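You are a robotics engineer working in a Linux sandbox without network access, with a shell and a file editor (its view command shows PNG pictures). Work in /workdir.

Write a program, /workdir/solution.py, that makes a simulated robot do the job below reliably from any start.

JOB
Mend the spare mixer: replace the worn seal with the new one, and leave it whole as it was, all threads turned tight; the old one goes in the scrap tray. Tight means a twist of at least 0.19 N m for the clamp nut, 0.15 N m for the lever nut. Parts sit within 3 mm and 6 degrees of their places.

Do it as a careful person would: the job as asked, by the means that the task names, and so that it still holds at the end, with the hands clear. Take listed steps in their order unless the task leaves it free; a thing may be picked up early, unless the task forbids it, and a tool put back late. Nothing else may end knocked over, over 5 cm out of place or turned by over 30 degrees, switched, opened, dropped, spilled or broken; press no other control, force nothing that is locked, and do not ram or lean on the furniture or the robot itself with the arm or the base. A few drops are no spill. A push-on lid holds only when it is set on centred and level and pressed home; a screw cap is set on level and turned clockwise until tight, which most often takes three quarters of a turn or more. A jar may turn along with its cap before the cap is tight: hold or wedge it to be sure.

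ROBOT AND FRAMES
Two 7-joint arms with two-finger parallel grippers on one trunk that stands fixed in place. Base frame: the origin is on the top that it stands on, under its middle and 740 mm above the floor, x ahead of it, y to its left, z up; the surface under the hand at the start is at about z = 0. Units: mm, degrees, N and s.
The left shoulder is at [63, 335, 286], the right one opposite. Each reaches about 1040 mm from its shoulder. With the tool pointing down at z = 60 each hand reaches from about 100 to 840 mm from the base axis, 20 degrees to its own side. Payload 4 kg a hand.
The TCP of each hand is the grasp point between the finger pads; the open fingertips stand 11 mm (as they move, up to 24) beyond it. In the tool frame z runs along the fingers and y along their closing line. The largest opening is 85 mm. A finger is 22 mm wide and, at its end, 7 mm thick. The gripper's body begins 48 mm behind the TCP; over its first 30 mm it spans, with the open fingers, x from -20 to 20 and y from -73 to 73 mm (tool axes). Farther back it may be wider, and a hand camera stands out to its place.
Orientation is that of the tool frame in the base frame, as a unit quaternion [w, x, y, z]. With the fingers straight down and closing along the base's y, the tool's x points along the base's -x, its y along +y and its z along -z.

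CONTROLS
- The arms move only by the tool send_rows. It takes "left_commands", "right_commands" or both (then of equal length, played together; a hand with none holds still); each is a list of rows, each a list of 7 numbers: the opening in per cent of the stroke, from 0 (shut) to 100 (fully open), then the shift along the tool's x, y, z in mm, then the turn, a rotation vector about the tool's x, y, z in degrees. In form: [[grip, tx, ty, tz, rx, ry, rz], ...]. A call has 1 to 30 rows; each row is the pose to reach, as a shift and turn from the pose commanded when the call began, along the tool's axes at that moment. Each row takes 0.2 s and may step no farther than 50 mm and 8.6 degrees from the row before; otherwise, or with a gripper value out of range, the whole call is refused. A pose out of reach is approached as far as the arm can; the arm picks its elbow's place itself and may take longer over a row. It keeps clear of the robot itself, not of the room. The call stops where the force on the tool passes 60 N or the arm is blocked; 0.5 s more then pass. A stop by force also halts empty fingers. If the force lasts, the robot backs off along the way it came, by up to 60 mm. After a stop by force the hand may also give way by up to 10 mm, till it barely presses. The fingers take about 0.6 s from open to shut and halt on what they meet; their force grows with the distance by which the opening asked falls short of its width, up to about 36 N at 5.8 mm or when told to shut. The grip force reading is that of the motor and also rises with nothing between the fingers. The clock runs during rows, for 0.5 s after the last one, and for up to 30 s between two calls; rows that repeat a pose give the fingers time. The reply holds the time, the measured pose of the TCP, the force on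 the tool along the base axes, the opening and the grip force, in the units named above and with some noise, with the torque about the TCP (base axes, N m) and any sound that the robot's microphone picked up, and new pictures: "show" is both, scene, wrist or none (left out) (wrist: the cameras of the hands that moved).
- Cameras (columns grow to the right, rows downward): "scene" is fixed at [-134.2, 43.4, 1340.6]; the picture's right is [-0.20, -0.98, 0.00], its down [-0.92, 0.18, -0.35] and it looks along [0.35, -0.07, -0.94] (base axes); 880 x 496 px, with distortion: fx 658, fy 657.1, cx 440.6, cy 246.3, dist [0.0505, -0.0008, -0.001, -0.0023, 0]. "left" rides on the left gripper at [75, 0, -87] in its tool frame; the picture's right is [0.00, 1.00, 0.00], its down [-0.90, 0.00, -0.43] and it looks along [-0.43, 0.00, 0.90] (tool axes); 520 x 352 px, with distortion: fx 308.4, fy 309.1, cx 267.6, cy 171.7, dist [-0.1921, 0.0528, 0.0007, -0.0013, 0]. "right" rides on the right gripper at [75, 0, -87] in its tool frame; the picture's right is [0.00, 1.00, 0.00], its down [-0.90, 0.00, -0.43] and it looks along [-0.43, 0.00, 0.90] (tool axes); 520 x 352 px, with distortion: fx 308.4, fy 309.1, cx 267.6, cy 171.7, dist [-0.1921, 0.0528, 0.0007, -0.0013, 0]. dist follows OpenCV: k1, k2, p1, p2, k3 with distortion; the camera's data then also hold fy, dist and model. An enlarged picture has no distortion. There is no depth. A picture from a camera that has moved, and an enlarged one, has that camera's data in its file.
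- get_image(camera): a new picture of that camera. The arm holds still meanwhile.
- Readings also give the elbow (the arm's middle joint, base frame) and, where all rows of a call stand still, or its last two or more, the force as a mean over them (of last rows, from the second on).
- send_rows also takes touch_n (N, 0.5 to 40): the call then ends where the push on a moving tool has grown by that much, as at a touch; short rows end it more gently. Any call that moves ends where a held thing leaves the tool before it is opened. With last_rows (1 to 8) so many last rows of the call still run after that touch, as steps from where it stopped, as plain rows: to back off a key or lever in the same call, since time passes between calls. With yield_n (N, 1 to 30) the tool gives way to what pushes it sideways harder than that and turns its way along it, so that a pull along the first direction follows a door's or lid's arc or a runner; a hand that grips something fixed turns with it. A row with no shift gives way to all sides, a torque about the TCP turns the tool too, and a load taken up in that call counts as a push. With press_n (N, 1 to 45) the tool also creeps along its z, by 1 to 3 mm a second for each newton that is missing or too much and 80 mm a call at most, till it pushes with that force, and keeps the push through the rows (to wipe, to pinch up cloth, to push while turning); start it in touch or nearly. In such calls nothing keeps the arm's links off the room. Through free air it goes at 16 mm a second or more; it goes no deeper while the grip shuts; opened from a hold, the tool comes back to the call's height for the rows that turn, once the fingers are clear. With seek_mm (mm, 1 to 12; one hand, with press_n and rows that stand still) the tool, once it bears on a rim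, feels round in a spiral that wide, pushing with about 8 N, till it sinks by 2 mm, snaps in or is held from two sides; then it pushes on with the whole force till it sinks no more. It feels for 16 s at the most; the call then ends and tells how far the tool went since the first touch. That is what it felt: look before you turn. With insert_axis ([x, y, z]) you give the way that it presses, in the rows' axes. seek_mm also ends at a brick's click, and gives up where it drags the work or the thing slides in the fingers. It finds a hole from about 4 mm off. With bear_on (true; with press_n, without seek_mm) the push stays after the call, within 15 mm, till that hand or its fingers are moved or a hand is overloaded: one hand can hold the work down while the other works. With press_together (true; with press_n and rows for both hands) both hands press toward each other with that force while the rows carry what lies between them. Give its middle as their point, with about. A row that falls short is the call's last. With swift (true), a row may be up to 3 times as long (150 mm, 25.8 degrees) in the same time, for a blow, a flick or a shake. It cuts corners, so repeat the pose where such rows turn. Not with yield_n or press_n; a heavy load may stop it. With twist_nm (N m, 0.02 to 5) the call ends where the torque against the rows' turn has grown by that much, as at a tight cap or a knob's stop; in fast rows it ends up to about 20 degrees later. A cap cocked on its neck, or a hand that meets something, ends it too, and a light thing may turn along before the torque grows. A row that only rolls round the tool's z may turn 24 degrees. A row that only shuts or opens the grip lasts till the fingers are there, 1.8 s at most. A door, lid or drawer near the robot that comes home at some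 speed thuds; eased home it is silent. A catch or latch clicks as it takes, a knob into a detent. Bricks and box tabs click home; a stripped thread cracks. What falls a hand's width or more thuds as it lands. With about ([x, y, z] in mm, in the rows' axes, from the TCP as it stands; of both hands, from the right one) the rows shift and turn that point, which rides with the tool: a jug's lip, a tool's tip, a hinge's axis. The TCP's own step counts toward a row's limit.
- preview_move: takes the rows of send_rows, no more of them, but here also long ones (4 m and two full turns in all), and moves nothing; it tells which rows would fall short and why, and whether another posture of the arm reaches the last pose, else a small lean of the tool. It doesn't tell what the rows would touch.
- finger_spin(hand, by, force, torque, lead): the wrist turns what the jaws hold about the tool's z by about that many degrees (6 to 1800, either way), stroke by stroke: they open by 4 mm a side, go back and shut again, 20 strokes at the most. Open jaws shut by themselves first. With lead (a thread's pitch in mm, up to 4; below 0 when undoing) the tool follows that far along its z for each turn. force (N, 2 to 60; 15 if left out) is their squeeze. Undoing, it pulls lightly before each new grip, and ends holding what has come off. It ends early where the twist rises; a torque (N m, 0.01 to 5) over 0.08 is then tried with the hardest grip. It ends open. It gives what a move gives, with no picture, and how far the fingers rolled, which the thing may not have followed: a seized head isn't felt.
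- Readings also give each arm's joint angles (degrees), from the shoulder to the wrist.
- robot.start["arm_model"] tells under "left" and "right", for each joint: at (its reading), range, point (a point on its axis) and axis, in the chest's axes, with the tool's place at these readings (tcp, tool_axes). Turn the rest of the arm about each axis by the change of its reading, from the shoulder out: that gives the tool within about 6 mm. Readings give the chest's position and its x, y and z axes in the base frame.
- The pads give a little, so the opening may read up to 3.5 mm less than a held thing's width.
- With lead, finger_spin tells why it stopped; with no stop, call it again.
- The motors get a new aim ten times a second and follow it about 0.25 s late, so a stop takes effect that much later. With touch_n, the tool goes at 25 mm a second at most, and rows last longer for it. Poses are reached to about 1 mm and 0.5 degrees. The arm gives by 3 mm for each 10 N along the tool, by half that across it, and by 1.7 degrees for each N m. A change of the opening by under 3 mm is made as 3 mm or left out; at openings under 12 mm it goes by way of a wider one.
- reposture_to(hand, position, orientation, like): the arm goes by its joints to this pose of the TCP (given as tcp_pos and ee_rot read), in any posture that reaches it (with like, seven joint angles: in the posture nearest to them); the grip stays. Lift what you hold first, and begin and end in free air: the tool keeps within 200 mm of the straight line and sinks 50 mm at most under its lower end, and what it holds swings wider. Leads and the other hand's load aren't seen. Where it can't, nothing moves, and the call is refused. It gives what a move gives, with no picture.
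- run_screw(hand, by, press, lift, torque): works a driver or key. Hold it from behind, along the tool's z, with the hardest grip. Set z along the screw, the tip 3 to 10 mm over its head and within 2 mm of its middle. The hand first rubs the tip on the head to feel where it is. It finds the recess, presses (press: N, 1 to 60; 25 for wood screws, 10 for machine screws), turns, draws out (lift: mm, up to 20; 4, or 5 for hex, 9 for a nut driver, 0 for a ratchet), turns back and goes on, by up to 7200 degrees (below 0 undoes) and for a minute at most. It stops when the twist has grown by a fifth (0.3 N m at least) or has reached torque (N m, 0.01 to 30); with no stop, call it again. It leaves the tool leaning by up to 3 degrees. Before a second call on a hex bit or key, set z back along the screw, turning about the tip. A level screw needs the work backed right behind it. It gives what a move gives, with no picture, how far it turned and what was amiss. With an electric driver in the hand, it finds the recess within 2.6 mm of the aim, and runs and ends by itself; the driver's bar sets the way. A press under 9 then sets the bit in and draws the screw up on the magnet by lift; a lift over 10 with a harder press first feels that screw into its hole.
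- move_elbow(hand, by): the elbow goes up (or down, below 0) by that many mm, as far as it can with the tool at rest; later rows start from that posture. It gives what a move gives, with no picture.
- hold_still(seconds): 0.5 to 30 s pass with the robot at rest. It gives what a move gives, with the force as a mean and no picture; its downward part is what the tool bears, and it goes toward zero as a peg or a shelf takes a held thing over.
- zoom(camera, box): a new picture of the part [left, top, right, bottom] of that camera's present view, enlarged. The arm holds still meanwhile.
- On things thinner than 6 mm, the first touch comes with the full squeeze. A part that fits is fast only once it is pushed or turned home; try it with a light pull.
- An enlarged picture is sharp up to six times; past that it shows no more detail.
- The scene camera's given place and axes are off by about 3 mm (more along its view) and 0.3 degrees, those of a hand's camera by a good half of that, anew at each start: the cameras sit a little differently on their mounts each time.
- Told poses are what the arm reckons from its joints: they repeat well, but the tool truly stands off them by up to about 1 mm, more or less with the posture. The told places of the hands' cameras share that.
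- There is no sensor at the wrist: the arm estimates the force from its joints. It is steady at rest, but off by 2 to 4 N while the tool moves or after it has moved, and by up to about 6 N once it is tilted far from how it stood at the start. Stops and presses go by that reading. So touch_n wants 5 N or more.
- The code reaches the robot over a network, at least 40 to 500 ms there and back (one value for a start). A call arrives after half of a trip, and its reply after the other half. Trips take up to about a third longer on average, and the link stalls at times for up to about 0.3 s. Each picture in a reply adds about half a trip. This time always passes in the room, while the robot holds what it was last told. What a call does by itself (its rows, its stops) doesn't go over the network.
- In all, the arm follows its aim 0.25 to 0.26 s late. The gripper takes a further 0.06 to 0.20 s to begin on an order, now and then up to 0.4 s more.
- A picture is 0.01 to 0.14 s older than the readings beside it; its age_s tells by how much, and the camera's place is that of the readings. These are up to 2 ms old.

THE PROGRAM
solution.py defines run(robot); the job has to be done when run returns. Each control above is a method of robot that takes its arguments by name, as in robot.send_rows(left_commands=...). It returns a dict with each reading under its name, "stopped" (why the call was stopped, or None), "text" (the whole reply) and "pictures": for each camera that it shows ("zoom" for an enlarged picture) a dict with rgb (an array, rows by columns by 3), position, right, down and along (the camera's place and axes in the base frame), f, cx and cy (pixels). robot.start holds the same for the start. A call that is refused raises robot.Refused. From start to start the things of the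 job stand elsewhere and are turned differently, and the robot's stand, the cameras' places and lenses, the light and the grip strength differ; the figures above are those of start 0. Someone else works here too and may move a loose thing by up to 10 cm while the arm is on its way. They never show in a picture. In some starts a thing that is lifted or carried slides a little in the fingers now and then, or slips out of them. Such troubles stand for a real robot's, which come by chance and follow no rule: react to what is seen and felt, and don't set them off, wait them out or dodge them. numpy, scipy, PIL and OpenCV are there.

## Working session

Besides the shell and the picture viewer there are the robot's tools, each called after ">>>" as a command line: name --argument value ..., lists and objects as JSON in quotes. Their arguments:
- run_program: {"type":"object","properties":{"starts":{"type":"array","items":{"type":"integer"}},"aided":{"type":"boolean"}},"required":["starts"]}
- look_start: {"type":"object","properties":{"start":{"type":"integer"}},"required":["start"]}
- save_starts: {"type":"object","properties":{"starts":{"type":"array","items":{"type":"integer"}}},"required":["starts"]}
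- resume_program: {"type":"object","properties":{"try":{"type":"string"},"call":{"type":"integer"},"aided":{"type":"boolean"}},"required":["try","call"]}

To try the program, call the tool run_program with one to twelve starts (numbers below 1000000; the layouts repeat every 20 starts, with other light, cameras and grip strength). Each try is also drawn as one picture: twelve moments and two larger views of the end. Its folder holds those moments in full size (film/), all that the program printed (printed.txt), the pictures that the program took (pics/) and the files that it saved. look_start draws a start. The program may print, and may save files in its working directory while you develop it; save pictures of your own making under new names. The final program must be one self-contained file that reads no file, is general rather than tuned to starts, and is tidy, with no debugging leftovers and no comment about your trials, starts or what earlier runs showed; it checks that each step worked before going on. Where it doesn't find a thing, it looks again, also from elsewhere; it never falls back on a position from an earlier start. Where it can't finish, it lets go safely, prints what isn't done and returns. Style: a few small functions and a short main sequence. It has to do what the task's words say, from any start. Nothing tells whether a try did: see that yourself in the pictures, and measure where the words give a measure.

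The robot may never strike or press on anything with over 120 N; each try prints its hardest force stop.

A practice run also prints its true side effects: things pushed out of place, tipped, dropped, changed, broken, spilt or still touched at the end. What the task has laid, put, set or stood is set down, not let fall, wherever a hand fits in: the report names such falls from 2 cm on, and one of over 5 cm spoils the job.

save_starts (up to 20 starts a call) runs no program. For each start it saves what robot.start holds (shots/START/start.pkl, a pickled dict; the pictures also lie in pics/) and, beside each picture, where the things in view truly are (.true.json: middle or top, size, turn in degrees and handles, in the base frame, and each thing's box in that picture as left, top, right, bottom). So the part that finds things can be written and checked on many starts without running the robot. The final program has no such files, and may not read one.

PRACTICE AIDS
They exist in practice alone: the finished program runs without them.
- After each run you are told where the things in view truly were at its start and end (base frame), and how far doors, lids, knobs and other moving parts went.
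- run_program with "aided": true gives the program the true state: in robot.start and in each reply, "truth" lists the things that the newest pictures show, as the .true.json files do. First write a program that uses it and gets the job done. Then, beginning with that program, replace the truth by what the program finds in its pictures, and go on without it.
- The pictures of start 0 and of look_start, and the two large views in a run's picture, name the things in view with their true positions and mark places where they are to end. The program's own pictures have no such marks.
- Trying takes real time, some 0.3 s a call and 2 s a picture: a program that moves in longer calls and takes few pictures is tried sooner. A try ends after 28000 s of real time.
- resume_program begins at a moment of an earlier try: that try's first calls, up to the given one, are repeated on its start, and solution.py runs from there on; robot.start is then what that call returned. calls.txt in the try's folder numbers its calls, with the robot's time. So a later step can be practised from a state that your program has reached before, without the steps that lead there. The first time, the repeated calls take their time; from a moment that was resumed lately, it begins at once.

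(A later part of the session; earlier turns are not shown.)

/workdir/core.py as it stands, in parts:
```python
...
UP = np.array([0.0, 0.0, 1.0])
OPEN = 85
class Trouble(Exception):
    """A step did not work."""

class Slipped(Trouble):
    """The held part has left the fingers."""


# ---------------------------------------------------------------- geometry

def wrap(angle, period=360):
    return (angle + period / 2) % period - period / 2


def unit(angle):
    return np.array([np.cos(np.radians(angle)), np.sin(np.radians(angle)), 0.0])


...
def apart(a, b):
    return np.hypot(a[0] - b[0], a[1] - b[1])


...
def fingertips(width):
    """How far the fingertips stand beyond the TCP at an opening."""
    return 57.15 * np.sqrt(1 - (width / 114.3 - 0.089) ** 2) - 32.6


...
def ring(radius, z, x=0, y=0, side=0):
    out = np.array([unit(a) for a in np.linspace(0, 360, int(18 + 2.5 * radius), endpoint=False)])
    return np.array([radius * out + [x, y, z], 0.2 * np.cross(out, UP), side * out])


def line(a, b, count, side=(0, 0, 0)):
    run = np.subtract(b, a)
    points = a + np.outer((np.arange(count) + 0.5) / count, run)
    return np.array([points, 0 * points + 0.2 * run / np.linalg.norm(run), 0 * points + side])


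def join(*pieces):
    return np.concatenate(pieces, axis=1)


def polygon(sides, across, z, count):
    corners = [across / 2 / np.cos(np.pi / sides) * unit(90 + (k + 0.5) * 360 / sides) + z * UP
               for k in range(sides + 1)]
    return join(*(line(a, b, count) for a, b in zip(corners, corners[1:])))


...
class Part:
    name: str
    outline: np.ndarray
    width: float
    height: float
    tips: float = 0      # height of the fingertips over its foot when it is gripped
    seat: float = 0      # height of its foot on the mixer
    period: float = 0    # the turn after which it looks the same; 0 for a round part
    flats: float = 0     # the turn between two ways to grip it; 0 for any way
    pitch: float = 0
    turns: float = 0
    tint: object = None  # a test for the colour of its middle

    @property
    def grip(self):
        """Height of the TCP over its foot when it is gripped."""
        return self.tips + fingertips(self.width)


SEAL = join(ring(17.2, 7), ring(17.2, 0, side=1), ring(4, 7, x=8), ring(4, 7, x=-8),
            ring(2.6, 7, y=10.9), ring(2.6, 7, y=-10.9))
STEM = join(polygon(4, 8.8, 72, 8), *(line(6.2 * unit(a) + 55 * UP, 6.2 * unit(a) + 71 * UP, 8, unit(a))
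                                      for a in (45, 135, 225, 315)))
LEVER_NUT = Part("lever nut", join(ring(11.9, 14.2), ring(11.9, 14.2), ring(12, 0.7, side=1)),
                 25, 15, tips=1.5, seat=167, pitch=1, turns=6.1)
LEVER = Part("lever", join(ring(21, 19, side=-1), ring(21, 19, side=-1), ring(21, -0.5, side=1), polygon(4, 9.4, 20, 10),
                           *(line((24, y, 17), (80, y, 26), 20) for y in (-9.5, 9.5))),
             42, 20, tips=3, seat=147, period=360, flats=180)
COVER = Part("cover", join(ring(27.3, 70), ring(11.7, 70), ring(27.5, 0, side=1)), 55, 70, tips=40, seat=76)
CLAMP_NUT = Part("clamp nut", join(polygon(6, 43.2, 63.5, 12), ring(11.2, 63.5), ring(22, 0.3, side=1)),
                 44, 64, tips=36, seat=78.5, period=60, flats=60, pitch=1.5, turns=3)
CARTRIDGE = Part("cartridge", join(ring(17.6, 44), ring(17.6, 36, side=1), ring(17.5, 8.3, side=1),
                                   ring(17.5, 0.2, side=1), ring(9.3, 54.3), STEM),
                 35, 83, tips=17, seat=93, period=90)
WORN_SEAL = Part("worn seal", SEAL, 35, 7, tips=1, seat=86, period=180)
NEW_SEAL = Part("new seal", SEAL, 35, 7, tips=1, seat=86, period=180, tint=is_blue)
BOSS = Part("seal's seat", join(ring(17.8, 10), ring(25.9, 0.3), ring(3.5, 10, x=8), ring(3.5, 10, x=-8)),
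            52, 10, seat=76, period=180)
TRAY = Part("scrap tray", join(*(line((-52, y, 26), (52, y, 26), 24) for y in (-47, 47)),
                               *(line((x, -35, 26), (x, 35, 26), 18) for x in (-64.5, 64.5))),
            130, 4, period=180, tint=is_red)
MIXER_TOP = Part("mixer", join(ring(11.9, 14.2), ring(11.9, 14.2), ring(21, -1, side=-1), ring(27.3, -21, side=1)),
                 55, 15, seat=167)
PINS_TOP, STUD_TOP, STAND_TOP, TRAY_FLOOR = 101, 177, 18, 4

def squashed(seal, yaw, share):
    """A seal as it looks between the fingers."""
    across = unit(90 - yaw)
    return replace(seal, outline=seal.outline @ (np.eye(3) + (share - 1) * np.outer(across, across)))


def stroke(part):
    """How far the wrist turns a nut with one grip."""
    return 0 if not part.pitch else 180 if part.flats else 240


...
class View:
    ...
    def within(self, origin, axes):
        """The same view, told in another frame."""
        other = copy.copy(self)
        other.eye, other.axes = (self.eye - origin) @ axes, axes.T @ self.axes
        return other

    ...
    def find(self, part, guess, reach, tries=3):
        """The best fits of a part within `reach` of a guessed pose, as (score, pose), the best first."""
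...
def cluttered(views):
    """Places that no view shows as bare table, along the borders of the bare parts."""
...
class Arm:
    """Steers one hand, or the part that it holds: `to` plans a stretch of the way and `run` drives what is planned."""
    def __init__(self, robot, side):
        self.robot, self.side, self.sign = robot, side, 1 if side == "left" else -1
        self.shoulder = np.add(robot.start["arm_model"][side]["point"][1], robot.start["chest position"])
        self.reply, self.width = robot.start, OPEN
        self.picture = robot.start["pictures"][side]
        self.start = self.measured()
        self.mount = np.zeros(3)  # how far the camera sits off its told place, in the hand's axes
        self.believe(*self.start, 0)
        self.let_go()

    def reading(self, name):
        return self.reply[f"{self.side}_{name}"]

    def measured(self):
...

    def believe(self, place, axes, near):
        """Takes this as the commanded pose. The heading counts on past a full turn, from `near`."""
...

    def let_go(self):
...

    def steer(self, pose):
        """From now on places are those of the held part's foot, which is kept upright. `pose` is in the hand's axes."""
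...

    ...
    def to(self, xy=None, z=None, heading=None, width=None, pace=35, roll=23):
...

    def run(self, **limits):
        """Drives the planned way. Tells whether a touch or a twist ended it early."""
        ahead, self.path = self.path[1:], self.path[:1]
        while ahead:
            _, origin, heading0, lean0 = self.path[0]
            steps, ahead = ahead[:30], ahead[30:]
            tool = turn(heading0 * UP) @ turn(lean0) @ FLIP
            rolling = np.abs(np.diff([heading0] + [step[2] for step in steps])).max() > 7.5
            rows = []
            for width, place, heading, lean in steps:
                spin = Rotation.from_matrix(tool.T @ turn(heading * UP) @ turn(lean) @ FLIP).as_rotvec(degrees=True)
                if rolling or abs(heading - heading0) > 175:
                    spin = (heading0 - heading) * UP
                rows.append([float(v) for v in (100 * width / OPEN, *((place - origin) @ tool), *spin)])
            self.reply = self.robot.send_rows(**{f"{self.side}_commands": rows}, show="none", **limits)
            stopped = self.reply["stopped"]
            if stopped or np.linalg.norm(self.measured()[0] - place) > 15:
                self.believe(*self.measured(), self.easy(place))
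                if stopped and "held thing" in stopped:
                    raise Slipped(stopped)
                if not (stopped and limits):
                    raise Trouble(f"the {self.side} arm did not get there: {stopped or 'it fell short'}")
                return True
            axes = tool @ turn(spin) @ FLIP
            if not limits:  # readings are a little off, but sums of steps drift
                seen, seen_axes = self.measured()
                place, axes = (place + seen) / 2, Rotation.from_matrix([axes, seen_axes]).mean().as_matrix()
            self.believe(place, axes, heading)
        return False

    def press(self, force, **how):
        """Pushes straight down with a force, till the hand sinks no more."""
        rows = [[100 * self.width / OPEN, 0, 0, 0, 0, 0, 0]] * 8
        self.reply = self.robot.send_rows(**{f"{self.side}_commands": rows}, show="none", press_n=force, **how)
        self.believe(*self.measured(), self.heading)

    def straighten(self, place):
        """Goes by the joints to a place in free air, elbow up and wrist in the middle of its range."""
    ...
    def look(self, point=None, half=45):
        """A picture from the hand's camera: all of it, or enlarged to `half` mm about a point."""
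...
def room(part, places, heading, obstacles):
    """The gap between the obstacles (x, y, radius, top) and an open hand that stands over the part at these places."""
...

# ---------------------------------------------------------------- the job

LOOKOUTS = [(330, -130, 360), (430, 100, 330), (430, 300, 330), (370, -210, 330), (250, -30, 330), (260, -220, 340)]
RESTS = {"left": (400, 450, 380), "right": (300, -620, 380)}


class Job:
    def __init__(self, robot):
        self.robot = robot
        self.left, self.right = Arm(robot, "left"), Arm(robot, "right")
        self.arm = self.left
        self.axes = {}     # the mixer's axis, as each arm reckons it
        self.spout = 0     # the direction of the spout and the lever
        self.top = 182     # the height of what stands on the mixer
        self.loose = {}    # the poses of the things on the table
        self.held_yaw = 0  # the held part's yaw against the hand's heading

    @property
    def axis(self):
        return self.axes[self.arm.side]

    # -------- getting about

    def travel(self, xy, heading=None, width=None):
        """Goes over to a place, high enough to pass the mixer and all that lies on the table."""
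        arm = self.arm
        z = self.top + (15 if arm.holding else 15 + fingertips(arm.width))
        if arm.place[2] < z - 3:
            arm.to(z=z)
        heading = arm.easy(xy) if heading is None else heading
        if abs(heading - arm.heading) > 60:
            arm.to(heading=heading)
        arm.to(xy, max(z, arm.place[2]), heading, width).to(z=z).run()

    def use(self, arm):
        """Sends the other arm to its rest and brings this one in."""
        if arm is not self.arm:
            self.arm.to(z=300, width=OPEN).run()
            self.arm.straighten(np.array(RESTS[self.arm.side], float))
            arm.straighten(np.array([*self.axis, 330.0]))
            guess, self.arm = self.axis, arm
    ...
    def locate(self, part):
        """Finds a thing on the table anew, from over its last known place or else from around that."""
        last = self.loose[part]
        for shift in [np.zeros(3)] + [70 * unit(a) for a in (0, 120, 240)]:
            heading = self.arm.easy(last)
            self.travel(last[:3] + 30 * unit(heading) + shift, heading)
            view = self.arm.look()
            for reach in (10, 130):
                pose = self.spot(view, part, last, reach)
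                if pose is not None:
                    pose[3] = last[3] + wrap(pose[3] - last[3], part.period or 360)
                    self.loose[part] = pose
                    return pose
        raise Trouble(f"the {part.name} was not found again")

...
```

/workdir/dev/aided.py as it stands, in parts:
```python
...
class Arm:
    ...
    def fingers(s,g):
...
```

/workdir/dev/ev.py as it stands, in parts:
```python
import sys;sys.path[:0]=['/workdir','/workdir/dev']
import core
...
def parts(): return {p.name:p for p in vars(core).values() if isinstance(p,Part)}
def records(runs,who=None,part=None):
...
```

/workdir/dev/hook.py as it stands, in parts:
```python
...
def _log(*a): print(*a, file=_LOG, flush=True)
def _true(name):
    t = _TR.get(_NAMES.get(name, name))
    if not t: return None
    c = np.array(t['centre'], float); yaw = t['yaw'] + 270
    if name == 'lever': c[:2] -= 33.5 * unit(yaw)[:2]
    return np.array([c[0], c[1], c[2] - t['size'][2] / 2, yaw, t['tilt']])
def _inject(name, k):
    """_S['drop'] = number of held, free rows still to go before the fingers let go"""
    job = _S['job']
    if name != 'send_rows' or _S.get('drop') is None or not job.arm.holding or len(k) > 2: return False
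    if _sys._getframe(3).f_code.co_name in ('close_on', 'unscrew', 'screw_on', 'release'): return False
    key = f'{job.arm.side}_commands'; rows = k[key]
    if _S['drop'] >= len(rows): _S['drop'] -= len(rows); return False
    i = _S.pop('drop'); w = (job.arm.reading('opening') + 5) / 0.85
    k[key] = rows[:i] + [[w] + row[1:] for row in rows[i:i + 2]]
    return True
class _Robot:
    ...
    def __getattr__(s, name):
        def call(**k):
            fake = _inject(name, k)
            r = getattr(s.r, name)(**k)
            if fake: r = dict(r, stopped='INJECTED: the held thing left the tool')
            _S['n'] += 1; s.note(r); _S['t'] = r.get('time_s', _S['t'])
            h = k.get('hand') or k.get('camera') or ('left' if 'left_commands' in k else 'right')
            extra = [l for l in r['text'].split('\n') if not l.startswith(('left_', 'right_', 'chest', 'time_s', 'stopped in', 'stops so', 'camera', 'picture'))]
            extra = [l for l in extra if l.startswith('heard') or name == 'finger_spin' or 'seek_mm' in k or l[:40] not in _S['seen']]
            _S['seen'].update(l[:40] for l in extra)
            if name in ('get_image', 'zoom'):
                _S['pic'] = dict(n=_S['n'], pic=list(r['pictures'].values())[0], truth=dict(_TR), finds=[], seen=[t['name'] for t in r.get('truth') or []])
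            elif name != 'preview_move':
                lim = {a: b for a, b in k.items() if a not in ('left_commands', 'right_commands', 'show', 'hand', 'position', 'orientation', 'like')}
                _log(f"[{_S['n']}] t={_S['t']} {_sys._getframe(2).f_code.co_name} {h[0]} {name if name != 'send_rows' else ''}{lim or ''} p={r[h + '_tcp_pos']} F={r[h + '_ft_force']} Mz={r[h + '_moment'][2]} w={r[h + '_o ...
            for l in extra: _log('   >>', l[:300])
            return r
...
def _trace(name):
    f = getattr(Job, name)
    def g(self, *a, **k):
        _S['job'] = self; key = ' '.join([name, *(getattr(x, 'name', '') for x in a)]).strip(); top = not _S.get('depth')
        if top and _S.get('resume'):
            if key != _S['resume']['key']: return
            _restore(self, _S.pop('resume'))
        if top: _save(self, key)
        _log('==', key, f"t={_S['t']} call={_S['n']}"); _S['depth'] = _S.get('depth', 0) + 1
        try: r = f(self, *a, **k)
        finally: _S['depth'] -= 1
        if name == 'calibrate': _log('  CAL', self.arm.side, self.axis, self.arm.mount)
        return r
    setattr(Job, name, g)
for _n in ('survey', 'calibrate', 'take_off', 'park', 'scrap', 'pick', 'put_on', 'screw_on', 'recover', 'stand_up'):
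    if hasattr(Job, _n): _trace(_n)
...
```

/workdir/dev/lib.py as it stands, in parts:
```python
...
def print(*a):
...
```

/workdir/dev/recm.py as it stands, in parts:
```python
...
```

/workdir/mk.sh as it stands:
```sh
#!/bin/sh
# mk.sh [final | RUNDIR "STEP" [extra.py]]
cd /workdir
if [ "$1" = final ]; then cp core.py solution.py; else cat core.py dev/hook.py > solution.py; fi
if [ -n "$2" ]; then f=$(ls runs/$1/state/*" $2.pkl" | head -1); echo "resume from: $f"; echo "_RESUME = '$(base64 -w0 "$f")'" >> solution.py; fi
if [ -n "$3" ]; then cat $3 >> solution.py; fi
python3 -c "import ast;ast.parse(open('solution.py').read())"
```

View /tmp/m.png

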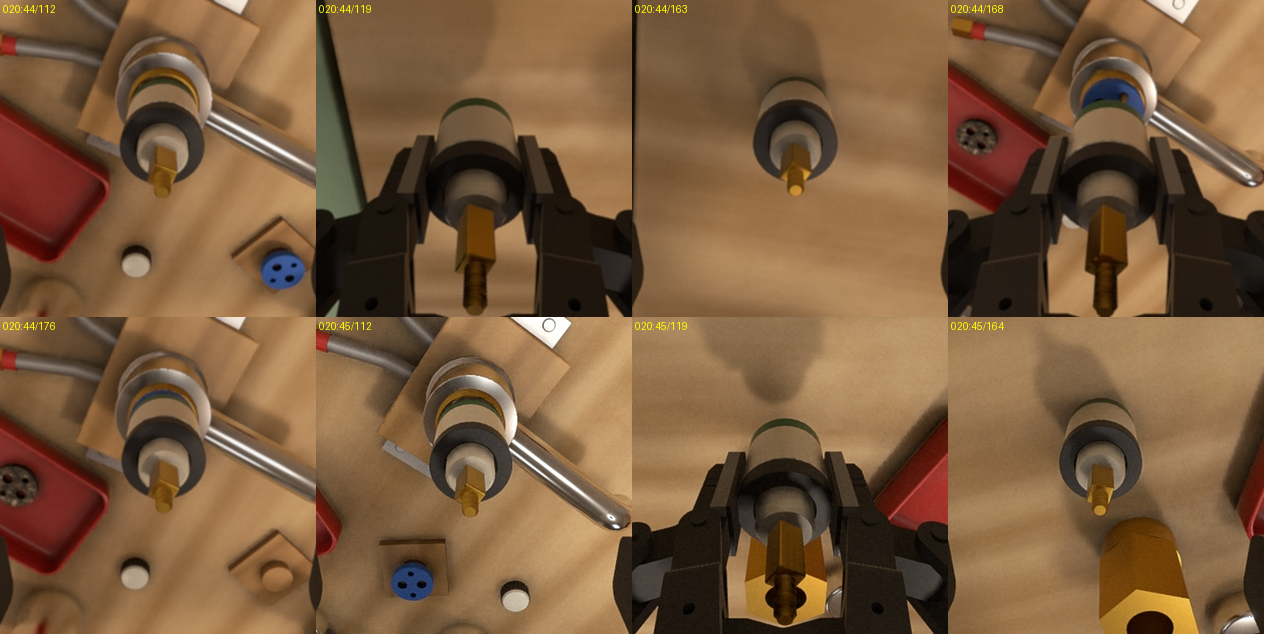

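```bash
cd /workdir && cp core.py dev/core_021.py && python3 - <<'E'
s=open('core.py').read()
head=s[:s.index('# ---------------------------------------------------------------- the job')]
head=head.replace('''            if not limits:  # readings are a little off, but sums of steps drift
''','''            if not limits and (self.width or self.holding):  # in free air, mend the drift of the summed steps
''')
head=head.replace('''            self.reply = self.robot.send_rows(**{f"{self.side}_commands": rows}, show="none", **limits)
            stopped = self.reply["stopped"]
            if stopped or np.linalg.norm(self.measured()[0] - place) > 15:
                self.believe(*self.measured(), self.easy(place))
                if stopped and "held thing" in stopped:
                    raise Slipped(stopped)
                if not (stopped and limits):
''','''            stopped = self.send(rows, **limits)
            if stopped or np.linalg.norm(self.measured()[0] - place) > 15:
                self.believe(*self.measured(), self.easy(place))
                if not (stopped and limits):
''')
head=head.replace('''    def run(self, **limits):
''','''    def send(self, rows, **how):
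        """Sends rows and tells why they stopped."""
        self.reply = self.robot.send_rows(**{f"{self.side}_commands": rows}, show="none", **how)
        self.snapped |= "snap" in self.reply["text"].partition("heard:")[2].partition("\\n")[0]
        if self.holding and "held thing" in (self.reply["stopped"] or ""):
            self.believe(*self.measured(), self.easy(self.place))
            self.let_go()
            raise Trouble("it slipped out of the fingers")
        return self.reply["stopped"]

    def run(self, **limits):
''')
head=head.replace('''    def press(self, force, **how):
        """Pushes straight down with a force, till the hand sinks no more."""
        rows = [[100 * self.width / OPEN, 0, 0, 0, 0, 0, 0]] * 8
        self.reply = self.robot.send_rows(**{f"{self.side}_commands": rows}, show="none", press_n=force, **how)
        self.believe(*self.measured(), self.heading)
''','''    def lower(self, xy, z, force=7):
        """Feels its way down to a height, or to what bears it before that. Gives the height that it has reached."""
        for _ in range(6):
            before = self.place[2]
            if not self.to(xy, z, pace=5).run(touch_n=force) or before - self.place[2] < 1.5:
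                break
        return self.place[2]

    def seek(self, reach):
        """Feels round for the hole under the held part and pushes the part in. Gives the height that it has reached."""
        self.send([[0] * 7] * 8, press_n=10, seek_mm=reach)
        self.believe(*self.measured(), self.heading)
        return self.place[2]
''')
head=head.replace('''        self.reply, self.width = robot.start, OPEN
''','''        self.reply, self.width, self.snapped = robot.start, OPEN, False
''')
head=head.replace('''

class Slipped(Trouble):
    """The held part has left the fingers."""
''','')
head=head.replace('''            52, 10, seat=76, period=180)''','''            52, 25, seat=76, period=180)''')
head=head.replace('PINS_TOP, STUD_TOP, STAND_TOP, TRAY_FLOOR = 101, 177, 18, 4','STAND_TOP, TRAY_FLOOR, TALLEST = 18, 4, 83')
head=head.replace('''def unit(angle):''','''def checked(reckoned, seen, period):
    """A yaw that is known from the hand's moves stands, unless a picture clearly shows another."""
    gap = wrap(seen - reckoned, period or 360)
    return reckoned + (gap if abs(gap) > 8 else 0)


def unit(angle):''')
job='''# ---------------------------------------------------------------- the job

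LOOKOUTS = [(330, -130, 360), (430, 100, 330), (430, 300, 330), (370, -210, 330), (250, -30, 330), (260, -220, 340)]
RESTS = {"left": (400, 450, 380), "right": (300, -620, 380)}


class Job:
    def __init__(self, robot):
        self.robot = robot
        self.left, self.right = Arm(robot, "left"), Arm(robot, "right")
        self.arm = self.left
        self.axes = {}     # the mixer's axis, as each arm reckons it
        self.spout = 0     # the direction of the spout and the lever
        self.stack = [BOSS, WORN_SEAL, CARTRIDGE, CLAMP_NUT, COVER, LEVER, LEVER_NUT]  # what is on the mixer
        self.loose = {}    # the poses of the things on the table
        self.clutter = []  # the borders of all else that is on the table
        self.bare = []     # the places where the table was bare at the start
        self.held_yaw = 0  # the held part's yaw against the hand's heading

    @property
    def axis(self):
        return self.axes[self.arm.side]

    @property
    def top(self):
        return max([part.seat + part.height for part in self.stack]
                   + [pose[2] + part.height for part, pose in self.loose.items()])

    def seat(self, part):
        return np.array([*self.axis, part.seat, self.spout, 0, 0])

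    # -------- getting about

    def travel(self, xy, heading=None, width=None):
        """Goes over to a place, high enough to pass the mixer and all that lies on the table."""
        arm = self.arm
        z = self.top + (15 if arm.holding else 15 + fingertips(arm.width))
        if arm.place[2] < z - 3:
            arm.to(z=z, pace=15 if arm.holding else 35)
        heading = arm.easy(xy) if heading is None else heading
        if abs(heading - arm.heading) > 60:
            arm.to(heading=heading)
        arm.to(xy, max(z, arm.place[2]), heading, width).to(z=z).run()

    def use(self, arm):
        """Sends the other arm to its rest and brings this one in."""
        if arm is not self.arm:
            self.arm.to(z=300, width=OPEN).run()
            self.arm.straighten(np.array(RESTS[self.arm.side], float))
            arm.straighten(np.array([*self.axis, 330.0]))
            self.axes.setdefault(arm.side, self.axis)
            self.arm = arm
        if not arm.mount.any():
            self.calibrate(self.stack[-1], self.axis)

    def obstacles(self, without=None):
        """Discs (x, y, radius, top) for all that a hand has to stay clear of."""
        discs = [(0, 0, 150, 1000), (*self.axis, 30, self.top), (*self.axis, 75, 45)]
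        discs += [(*(self.axis + d * unit(self.spout)[:2]), 12, 75) for d in range(40, 121, 20)]
        for part, pose in self.loose.items():
            along, across = unit(pose[3])[:2], unit(pose[3] + 90)[:2]
            if part is TRAY:
                discs += [(*(pose[:2] + x * along + y * across), 28, 26) for x in (-42, 0, 42) for y in (-24, 24)]
            elif part is not without:
                discs += [(*pose[:2], 40 if part is NEW_SEAL else part.width / 2 + 3, pose[2] + part.height)]
                discs += [(*(pose[:2] + d * along), 12, 30) for d in (40, 60, 80) if part is LEVER]
        return np.array(discs + [(*xy, 3, 280) for xy in self.clutter])

    # -------- finding things

    def survey(self):
        """Finds the mixer, the new seal, the tray and the bare table."""
        self.right.straighten(np.array(RESTS["right"], float))
        self.left.straighten(np.array(LOOKOUTS[0], float))
        views, found = [], {}
        for count, place in enumerate(LOOKOUTS):
            if count >= 3 and len(found) == 3:
                break
            self.arm.to(place, place[2], min(-45, self.arm.easy(np.array(place)))).run()
            views.append(self.arm.look())
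            for part, z in ((MIXER_TOP, MIXER_TOP.seat), (NEW_SEAL, STAND_TOP), (TRAY, 0)):
                pose = None if part in found else self.spot(views[-1], part, [350, 0, z, 0, 0, 0], 350)
                if pose is not None:
                    found[part] = pose
        for part in (MIXER_TOP, NEW_SEAL, TRAY):
            if part not in found:
                raise Trouble(f"the {part.name} was not found")
        self.calibrate(LEVER_NUT, found.pop(MIXER_TOP)[:2])
        self.spout = self.inspect(LEVER, 180)[3]
        self.loose = found
        borders, self.bare = cluttered(views)
        known = self.obstacles()
        self.clutter = [xy for xy in borders if (np.linalg.norm(known[:, :2] - xy, axis=1) > known[:, 2] + 35).all()]

    def spot(self, view, part, guess, reach):
        """Seeks a part in a wide view and checks it in an enlarged one."""
        for score, pose in view.find(part, guess, [reach, reach, 0, 180, 0, 0], tries=8)[:3]:
            if score > 0.3 and part is not TRAY:
                score, pose = self.close_up(part, pose).find(part, pose, [5, 5, 0, 20, 0, 0])[0]
            if score > 0.5:
                return pose

    def close_up(self, part, pose):
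        return self.arm.look(pose[:3] + 0.7 * part.height * UP, max(32, 0.7 * part.height, 1.1 * part.width))

    def calibrate(self, part, guess):
        """Looks at a part on the mixer from three sides, which gives the mixer's axis and the camera's true place."""
        arm, sides, seen = self.arm, [], []
        self.travel(guess)
        for swing in (-110, 0, 110):
            arm.to(guess, self.top + 43).to(heading=arm.easy(guess) + swing).run()
            view = arm.look(np.array([*guess, part.seat + 0.7 * part.height]), 0.7 * part.width + 12)
            score, pose = view.find(part, [*guess, part.seat, self.spout, 0, 0], [10, 10, 6, 30, 0, 0])[0]
            if score < 0.4:
                raise Trouble(f"the {part.name} is not where it seemed to be")
            sides.append(np.c_[np.eye(3, 2), -arm.measured()[1]])
            seen.append(pose[:3] - part.seat * UP)
        fit = np.linalg.lstsq(np.vstack(sides), np.hstack(seen), rcond=None)[0]
        self.axes[arm.side], arm.mount = fit[:2], arm.mount + fit[2:]

    def inspect(self, part, yaws=30):
        """The pose of a part on the mixer. Looks from other sides too, where it doesn't show."""
        arm, seat = self.arm, self.seat(part)
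        for swing in (0, 50, -50):
            arm.to(seat, self.top + 40).to(heading=arm.easy(seat) + swing, width=OPEN).run()
            score, pose = self.close_up(part, seat).find(part, seat, [2, 2, 8, yaws, 0, 0])[0]
            if score > 0.35:
                return pose
        raise Trouble(f"the {part.name} is not seen on the mixer")

    def locate(self, part):
        """Finds a thing on the table anew, from over its last known place or else from around that."""
        last = self.loose[part]
        for shift in [np.zeros(3)] + [70 * unit(a) for a in (0, 120, 240)]:
            heading = self.arm.easy(last)
            self.travel(last[:3] + 30 * unit(heading) + shift, heading, OPEN)
            view = self.arm.look()
            for reach in (10, 130):
                pose = self.spot(view, part, last, reach)
                if pose is not None:
                    pose[3] = checked(last[3], pose[3], part.period)
                    self.loose[part] = pose
                    return pose
        raise Trouble(f"the {part.name} was not found again")

    def measure_hold(self, part):
        """Sees how the part sits in the fingers, and has the arm steer by that."""
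        arm = self.arm
        guess = [0, 0, arm.offset[2], self.held_yaw, 0, 0]
        view = arm.look(arm.place + 0.6 * part.height * UP, max(0.7 * part.width + 4, 0.55 * part.height))
        view = view.within(*arm.measured())
        soft = part.outline is SEAL
        shapes = [squashed(part, self.held_yaw, share) for share in (1, 0.97, 0.95, 0.93)] if soft else [part]
        fits = [(*view.find(shape, guess, [8, 2.4, 12, 10, 4.9 if soft else 0.4, 15])[0], shape) for shape in shapes]
        score, pose, shape = max(fits, key=lambda fit: fit[0])
        if score < 0.35:
            raise Trouble(f"the {part.name} is not seen in the fingers")
        if abs(pose[2] - guess[2]) < 2.5 and abs(pose[5]) < 2.5:  # it has not slid, so its height is known
            pose = view.find(shape, [*pose[:2], guess[2], *pose[3:5], 0], [3, 1, 0, 2, 1, 0])[0][1]
        arm.steer(pose)
        self.held_yaw = checked(self.held_yaw, pose[3], part.period)

    # -------- handling

    def close_on(self, part, foot, yaw):
        arm = self.arm
        arm.to(width=0).run()
        if abs(arm.reading("opening") - part.width + 1) > 3.5:
            raise Trouble(f"the fingers did not get the {part.name}")
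        self.held_yaw = wrap(yaw - arm.heading)
        arm.steer(np.array([0, 0, foot - arm.measured()[0][2], 0, 0, 0.0]))

    def release(self, part):
        self.arm.let_go()
        self.arm.to(width=part.width + 14).run()

    def reach_down(self, part, pose, heading):
        """Lowers the open fingers round a part."""
        arm, z = self.arm, pose[2] + part.grip
        arm.to(pose, heading=heading, width=part.width + 14).run()
        arm.to(pose, pose[2] + part.height + 30).run()
        if arm.lower(pose, z) > z + 3:
            raise Trouble(f"the fingers do not get down round the {part.name}")

    def take_off(self, part):
        """Takes a part off the mixer."""
        arm = self.arm
        self.travel(self.axis, width=OPEN)
        pose = self.inspect(part)
        yaw = checked(self.spout, pose[3], part.period) if part is not CLAMP_NUT else pose[3]
        heading = arm.easy(self.axis) - stroke(part) / 2
        if part.flats:
            heading += wrap(yaw + 180 - heading, 360 if part is LEVER else part.flats)
        self.reach_down(part, self.seat(part), heading)
        if part.pitch:
            self.unscrew(part)
        self.close_on(part, arm.place[2] - part.grip if part.pitch else part.seat, yaw + stroke(part))
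        self.stack.pop()
        arm.to(z=arm.place[2] + 20, pace=4)

    def unscrew(self, part):
        """Undoes a nut stroke by stroke, till a light pull lifts it."""
        arm, start, z = self.arm, self.arm.heading, part.seat + part.grip
        for count in range(1, 20):
            z = min(z + part.pitch * stroke(part) / 360, part.seat + part.grip + part.pitch * part.turns)
            arm.to(width=0).to(self.axis, z, start + stroke(part)).run()
            if count * stroke(part) > 360 * part.turns + 60 and not arm.to(z=z + 8, pace=4).run(touch_n=7):
                return
            arm.to(self.axis, z, width=part.width + 14).to(heading=start).run()
        raise Trouble(f"the {part.name} does not come off")

    def pick(self, part):
        """Picks a part up from the table, from the side that leaves the fingers most room."""
        self.use(self.left if 300 < apart(self.loose[part], self.left.shoulder) < 660 else self.right)
        arm, pose = self.arm, self.locate(part)
        easy, step = arm.easy(pose), 360 if part is LEVER else part.flats or 15
        ways = easy + wrap(pose[3] + 180 + np.arange(0, 360, step) - easy)
        obstacles = self.obstacles(without=part)
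        heading = max(ways, key=lambda way: min(room(part, pose[None, :3], way, obstacles)[0], 20) - abs(way - easy) / 15)
        self.travel(pose, heading)
        arm.to(z=pose[2] + max(part.height + 40, part.grip + 30)).run()
        score, seen = self.close_up(part, pose).find(part, pose, [8, 8, 0, 10, 0, 0])[0]
        if score < 0.4:
            raise Trouble(f"the {part.name} is no longer there")
        self.reach_down(part, seen, heading)
        self.close_on(part, *pose[2:4])
        del self.loose[part]
        arm.to(z=pose[2] + 30, pace=10)

    def set_down(self, part, place, heading):
        """Carries the held part to a place on the table or in the tray and sets it down by touch."""
        arm = self.arm
        self.travel(place, heading)
        arm.to(place, TALLEST + 10).run()
        self.measure_hold(part)
        arm.to(place, TALLEST + 8, heading).run()
        if arm.lower(place, place[2] - 8) > place[2] + 8:
            self.clutter.append(place[:2])
            raise Trouble(f"something is in the way of the {part.name}")
        self.loose[part] = np.array([*arm.place[:2], place[2], arm.heading + self.held_yaw, 0, 0])
        self.release(part)
        arm.to(z=place[2] + part.height + 30, pace=15).run()

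    def park(self, part):
        """Sets the held part on bare table, with room around it and in easy reach."""
        reach = np.linalg.norm(self.bare[:, :2] - self.arm.shoulder[:2], axis=1)
        ahead, aside = (self.bare[:, :2] - self.axis).T
        places = self.bare[(reach > 300) & (reach < 660) & (aside > 100) & (ahead < 180)]
        heading = self.arm.easy(self.axis) + wrap(self.spout + 180 - self.arm.easy(self.axis))
        gaps = room(part, places, heading, self.obstacles())
        if not len(places) or gaps.max() < 5:
            raise Trouble(f"there is no room for the {part.name}")
        merit = np.minimum(gaps, 35) - 0.04 * np.linalg.norm(places[:, :2] - self.axis, axis=1)
        self.set_down(part, places[merit.argmax()], heading)

    def scrap(self, part):
        """Lays the held part in the tray and makes sure that it lies there."""
        tray = self.locate(TRAY)
        easy = self.arm.easy(tray)
        self.set_down(part, np.array([*tray[:2], TRAY_FLOOR]), easy + wrap(tray[3] + 90 - easy, 180))
        if apart(self.locate(TRAY), self.locate(part)) > 22:
            raise Trouble(f"the {part.name} is not in the tray")
        del self.loose[part]

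    def put_on(self, part):
        """Sets the held part onto the mixer, by sight and then by touch, and makes it fast."""
        arm, base, easy = self.arm, self.stack[-1], self.arm.easy(self.axis)
        heading = easy + stroke(part) / 2
        if part.period and not part.pitch:
            heading += wrap(self.spout - self.held_yaw - easy, 180 if part is NEW_SEAL else 360)
        self.travel(self.axis - (part.width / 2 + 25) * unit(heading)[:2], heading)
        self.measure_hold(part)
        score, aim = self.close_up(base, self.seat(base)).find(base, self.seat(base), [5, 5, 0, 30, 0, 0])[0]
        aim = aim if score > 0.35 else self.axis
        arm.to(aim, self.top + 8, heading, pace=10).run()
        arm.snapped, rest = False, part.seat + part.pitch * part.turns
        if arm.lower(aim, rest - 8, 8) > rest + 2 and not any(arm.seek(reach) < rest + 2 for reach in (5, 7)):
            raise Trouble(f"the {part.name} does not go on")
        if part is COVER:
            self.snap_on(part)
        self.stack.append(part)
        if part.pitch:
            self.screw_on(part)
        self.release(part)
        arm.to(z=self.top + 40, pace=15).run()
        self.inspect(part)

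    def snap_on(self, part):
        for force in (25, 35):
            if not self.arm.snapped:
                self.arm.to(z=part.seat - 15, pace=2).run(touch_n=force)
                self.arm.to(z=part.seat).run()
        if not self.arm.snapped:
            raise Trouble(f"the {part.name} does not snap home")

    def screw_on(self, part):
        """Runs a nut down stroke by stroke and turns it tight."""
        arm, start = self.arm, self.arm.heading
        z = part.seat + part.pitch * part.turns
        for count in range(int(np.ceil((part.turns + 0.5) * 360 / stroke(part)))):
            if count:
                self.release(part)
                arm.to(self.axis, z + part.grip, start).run()
                self.close_on(part, z, 0)
            z = max(part.seat, z - part.pitch * stroke(part) / 360)
            if arm.to(None, z - 0.5, start - stroke(part), roll=15).run(twist_nm=0.5):
                break
        arm.let_go()
        for _ in range(4):
            arm.reply = self.robot.finger_spin(hand=arm.side, by=180 * part.turns, force=60, lead=part.pitch, torque=part.tight)
            arm.believe(*arm.measured(), arm.heading)
            if "torque asked" in (arm.reply["stopped"] or ""):
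                return
        raise Trouble(f"the {part.name} does not get tight")

    # -------- the steps

    def move(self, part, deliver):
        """Takes a part from wherever it is and delivers it. After a mishap it begins anew."""
        for _ in range(5):
            try:
                if self.arm.holding:
                    self.park(part)
                self.take_off(part) if part in self.stack else self.pick(part)
                return deliver(part)
            except Trouble as trouble:
                print(f"{part.name}: {trouble}")
                self.back_off(part)
        raise Trouble(f"the {part.name} could not be handled")

    def back_off(self, part):
        """Goes straight up, with the part if that is in the fingers and free."""
        arm = self.arm
        if part in self.stack or not arm.holding:
            self.release(part)
        arm.to(z=arm.place[2] + 20, pace=4).to(z=self.top + 60, pace=15).run()


def run(robot):
    job = Job(robot)
    steps = [(part, job.park) for part in (LEVER_NUT, LEVER, COVER, CLAMP_NUT, CARTRIDGE)] + [(WORN_SEAL, job.scrap)]
    steps += [(part, job.put_on) for part in (NEW_SEAL, CARTRIDGE, CLAMP_NUT, COVER, LEVER, LEVER_NUT)]
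    job.survey()
    for part, deliver in steps:
        job.move(part, deliver)
    job.arm.to(z=320).run()
'''
head=head.replace('''    turns: float = 0
''','''    turns: float = 0
    tight: float = 0     # the twist, in N m, to which a nut is turned
''').replace('pitch=1, turns=6.1)','pitch=1, turns=6.1, tight=0.22)').replace('pitch=1.5, turns=3)','pitch=1.5, turns=3, tight=0.3)')
open('core.py','w').write(head+job)
E
grep -n "Slipped" core.py dev/hook.py; grep -n "def straighten" -A8 core.py | head -12
```

```text
373:    def straighten(self, place):
374-        """Goes by the joints to a place in free air, elbow up and wrist in the middle of its range."""
375-        heading = self.easy(place)
376-        x, y, z, w = Rotation.from_matrix(turn(heading * UP) @ FLIP).as_quat()
377-        self.reply = self.robot.reposture_to(
378-            hand=self.side, position=[float(v) for v in place], orientation=[float(v) for v in (w, x, y, z)],
379-            like=[float(-self.sign * heading), 30, 0, 90, 0, 60, 0])
380-        self.believe(*self.measured(), heading)
381-
```

```bash
cd /workdir && python3 - <<'E'
import sys;sys.path[:0]=['/workdir/dev']
from ev import *
import collections
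S=Part('s',STEM,9,83,period=90)
res=collections.defaultdict(list);seen=set()
for k in records('019,020',who=['pick','inspect','measure_hold'],part=['cartridge']):
    if k['id'] in seen or k['t'] is None: continue
    seen.add(k['id'])
    sc,p=k['fits'][0]
    s2,q=k['view'].find(S,p,[2,2,0,15,0,0])[0]
    res[k['who']].append((wrap(p[3]-k['t'][3],90),wrap(q[3]-k['t'][3],90),s2*10))
for w,v in res.items():
    print(w);print(np.array(v).T)
z=collections.defaultdict(list)
for k in records('019,020,021',who=['inspect']):
    z[k['part']].append((k['fits'][0][1][2]-parts()[k['part']].seat,k['fits'][0][0]))
for n,v in z.items(): v=np.array(v);print(n,len(v),'dz',v[:,0].min().round(1),v[:,0].max().round(1),'score',v[:,1].min().round(2),np.median(v[:,1]).round(2))
E
```

```text
inspect
[[ 1.4 -0.1  7.   4.  -2.1  3.4 -1.8  1.4  2.9  6.3  7.1 -5.  -4.3  2.4  7.1]
 [-1.5 -3.7  0.7  3.3 -4.5  1.8 -2.5 -0.4 -0.4  2.3  2.6 -1.9 -5.3  1.8 -2.9]
 [ 6.1  4.9  6.8  6.1  6.1  5.9  5.5  6.3  5.8  6.4  6.6  6.3  6.1  5.5  5.7]]
measure_hold
[[ 1.5  4.6 -2.3  5.7 -0.1  1.8 -0.3  1.9  1.5  0.1  3.7 -0.3  1.2 -1.1]
 [ 0.4  0.9 -0.9  1.3  1.7  0.3  0.4  1.7  0.2 -0.5  0.2  3.3  1.2 -1.1]
 [ 5.9  4.7  6.8  6.2  6.1  6.6  5.2  6.5  7.3  6.2  5.9  6.5  0.   0. ]]
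pick
[[-2.1  3.2 -1.1  1.4  0.4 -1.8  1.7]
 [-1.   1.6 -0.8 -1.6 -1.6 -3.2 -0.8]
 [ 5.9  5.7  6.2  6.   6.3  5.6  7. ]]
lever 48 dz -1.5 3.7 score 0.53 0.65
lever nut 28 dz -0.8 0.5 score 0.87 0.9
cover 26 dz -1.4 0.6 score 0.61 0.66
clamp nut 23 dz -3.3 -1.1 score 0.51 0.61
cartridge 19 dz 0.9 3.0 score 0.57 0.64
worn seal 8 dz 0.5 1.9 score 0.74 0.78
new seal 7 dz -1.9 1.3 score 0.78 0.85
```

```bash
cd /workdir && python3 - <<'E'
s=open('core.py').read()
def rep(a,b,n=1):
    global s
    assert s.count(a)>=1,a
    s=s.replace(a,b) if n==0 else s.replace(a,b,n)
a=s.index('def checked(');b=s.index('def unit(')
s=s[:a]+s[b:]
rep('pose[3] = checked(last[3], pose[3], part.period)','pose[3] = last[3] + wrap(pose[3] - last[3], part.period or 360)')
rep('''        arm.steer(pose)
        self.held_yaw = checked(self.held_yaw, pose[3], part.period)
''','''        arm.steer(pose)
        self.held_yaw = view.find(STEM, pose, [2, 2, 0, 15, 0, 0])[0][1][3] if part is CARTRIDGE else pose[3]
''')
rep('''        pose = self.inspect(part)
        yaw = checked(self.spout, pose[3], part.period) if part is not CLAMP_NUT else pose[3]
''','''        yaw = self.inspect(part)[3]
''')
rep('''STEM = join(polygon(4, 8.8, 72, 8), *(line(6.2 * unit(a) + 55 * UP, 6.2 * unit(a) + 71 * UP, 8, unit(a))
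                                      for a in (45, 135, 225, 315)))
''','''STEM = Part("stem", join(polygon(4, 8.8, 72, 8), *(line(6.2 * unit(a) + 55 * UP, 6.2 * unit(a) + 71 * UP, 8, unit(a))
                                                   for a in (45, 135, 225, 315))), 9, 55, period=90)
''')
rep('ring(9.3, 54.3), STEM),','ring(9.3, 54.3), STEM.outline),')
rep('''    def travel(self, xy, heading=None, width=None):''','''    def travel(self, xy, heading=None):''')
rep('''        z = self.top + (15 if arm.holding else 15 + fingertips(arm.width))
''','''        z, width = (self.top + 15, 0) if arm.holding else (self.top + 35, OPEN)
''')
rep('self.travel(last[:3] + 30 * unit(heading) + shift, heading, OPEN)','self.travel(last[:3] + 30 * unit(heading) + shift, heading)')
rep('self.travel(self.axis, width=OPEN)','self.travel(self.axis)')
rep('''    def release(self, part):
        self.arm.let_go()
        self.arm.to(width=part.width + 14).run()
''','''    def release(self):
        self.arm.let_go()
        self.arm.to(width=self.arm.reading("opening") + 14).run()
''')
rep('self.release(part)','self.release()',0)
rep('''        if part in self.stack or not arm.holding:
''','''        if not arm.width and (part in self.stack or not arm.holding):
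''')
rep('(reach > 300) & (reach < 660)','(reach > 310) & (reach < 600)')
rep('self.left if 300 < apart(self.loose[part], self.left.shoulder) < 660 else','self.left if 300 < apart(self.loose[part], self.left.shoulder) < 700 else')
rep('''                self.arm.to(z=part.seat).run()
''','')
rep('for force in (25, 35):','for force in (25, 15):')
rep('''        arm.to(z=self.top + 40, pace=15).run()
        self.inspect(part)
''','''        arm.to(z=self.top + 40, pace=15).run()
        if self.inspect(part)[2] > part.seat + 3.5 and part.pitch:
            raise Trouble(f"the {part.name} stands too high")
''')
rep('''        if part.pitch:
            self.screw_on(part)
        self.release()
''','''        self.screw_on(part) if part.pitch else self.release()
''')
rep('''            arm.believe(*arm.measured(), arm.heading)
            if "torque asked"''','''            arm.width = arm.reading("opening")
            arm.believe(*arm.measured(), arm.heading)
            if "torque asked"''')
open('core.py','w').write(s)
h=open('dev/hook.py').read()
h=h.replace("_sys._getframe(3).f_code.co_name in ('close_on'","_sys._getframe(4).f_code.co_name in ('close_on'")
h=h.replace("{_sys._getframe(2).f_code.co_name} {h[0]}","{_who()} {h[0]}")
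h=h.replace("def _true(name):","""def _who():
    f = _sys._getframe(2)
    while f and not isinstance(f.f_locals.get('self'), Job): f = f.f_back
    return f.f_code.co_name if f else '?'
def print(*a, **k):
    import builtins
    builtins.print(*a, **k)
    if not k: _log('SAY', *a)
def _true(name):""")
h=h.replace("for _n in ('survey', 'calibrate', 'take_off', 'park', 'scrap', 'pick', 'put_on', 'screw_on', 'recover', 'stand_up'):","for _n in ('survey', 'calibrate', 'move', 'take_off', 'park', 'scrap', 'pick', 'put_on', 'screw_on', 'back_off', 'search', 'tip'):")
h=h.replace("getattr(x, 'name', '') for x in a","getattr(x, 'name', getattr(x, '__name__', '')) for x in a")
h=h.replace("    setattr(Job, name, g)","    g.__name__ = name; setattr(Job, name, g)")
open('dev/hook.py','w').write(h)
E
cat > sum.sh <<'E'
#!/bin/sh
cd /workdir; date; for d in runs/$1*; do echo $d $(grep "^==" $d/log.txt | tail -1) $(grep "^END" $d/log.txt | cut -c1-10) seeks $(grep -c "seek_mm" $d/log.txt); grep -E "^SAY|^[A-Za-z.]*(Error|Trouble|Refused|Slipped)" $d/log.txt | cut -c1-200; done
E
./mk.sh; python3 -c "import solution"; rm -f log.txt; grep -n "self.release\|\.width" core.py | head -40
```

```text
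104:        return self.tips + fingertips(self.width)
264:        self.reply, self.width, self.snapped = robot.start, OPEN, False
282:        self.path = [(self.width, place, self.heading, lean)]
305:        self.width = self.width if width is None else min(width, OPEN)
313:            self.path.append((self.width, place, way, lean))
347:            if not limits and (self.width or self.holding):  # in free air, mend the drift of the summed steps
393:    jaw = part.width / 2 + 8
395:             for y, radius, z in ((jaw + 3, 11, -fingertips(part.width)), (jaw + 18, 18, 15), (55, 22, 48))]
396:    discs += [(0, 0, part.width / 2, 0), (0, 0, 45, part.grip + 48), (75, 0, 32, part.grip + 62)]
471:                discs += [(*pose[:2], 40 if part is NEW_SEAL else part.width / 2 + 3, pose[2] + part.height)]
510:        return self.arm.look(pose[:3] + 0.7 * part.height * UP, max(32, 0.7 * part.height, 1.1 * part.width))
518:            view = arm.look(np.array([*guess, part.seat + 0.7 * part.height]), 0.7 * part.width + 12)
556:        view = arm.look(arm.place + 0.6 * part.height * UP, max(0.7 * part.width + 4, 0.55 * part.height))
574:        if abs(arm.reading("opening") - part.width + 1) > 3.5:
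586:        arm.to(pose, heading=heading, width=part.width + 14).run()
614:            arm.to(self.axis, z, width=part.width + 14).to(heading=start).run()
646:        self.release()
676:        self.travel(self.axis - (part.width / 2 + 25) * unit(heading)[:2], heading)
687:        self.screw_on(part) if part.pitch else self.release()
705:                self.release()
714:            arm.width = arm.reading("opening")
738:        if not arm.width and (part in self.stack or not arm.holding):
739:            self.release()
```

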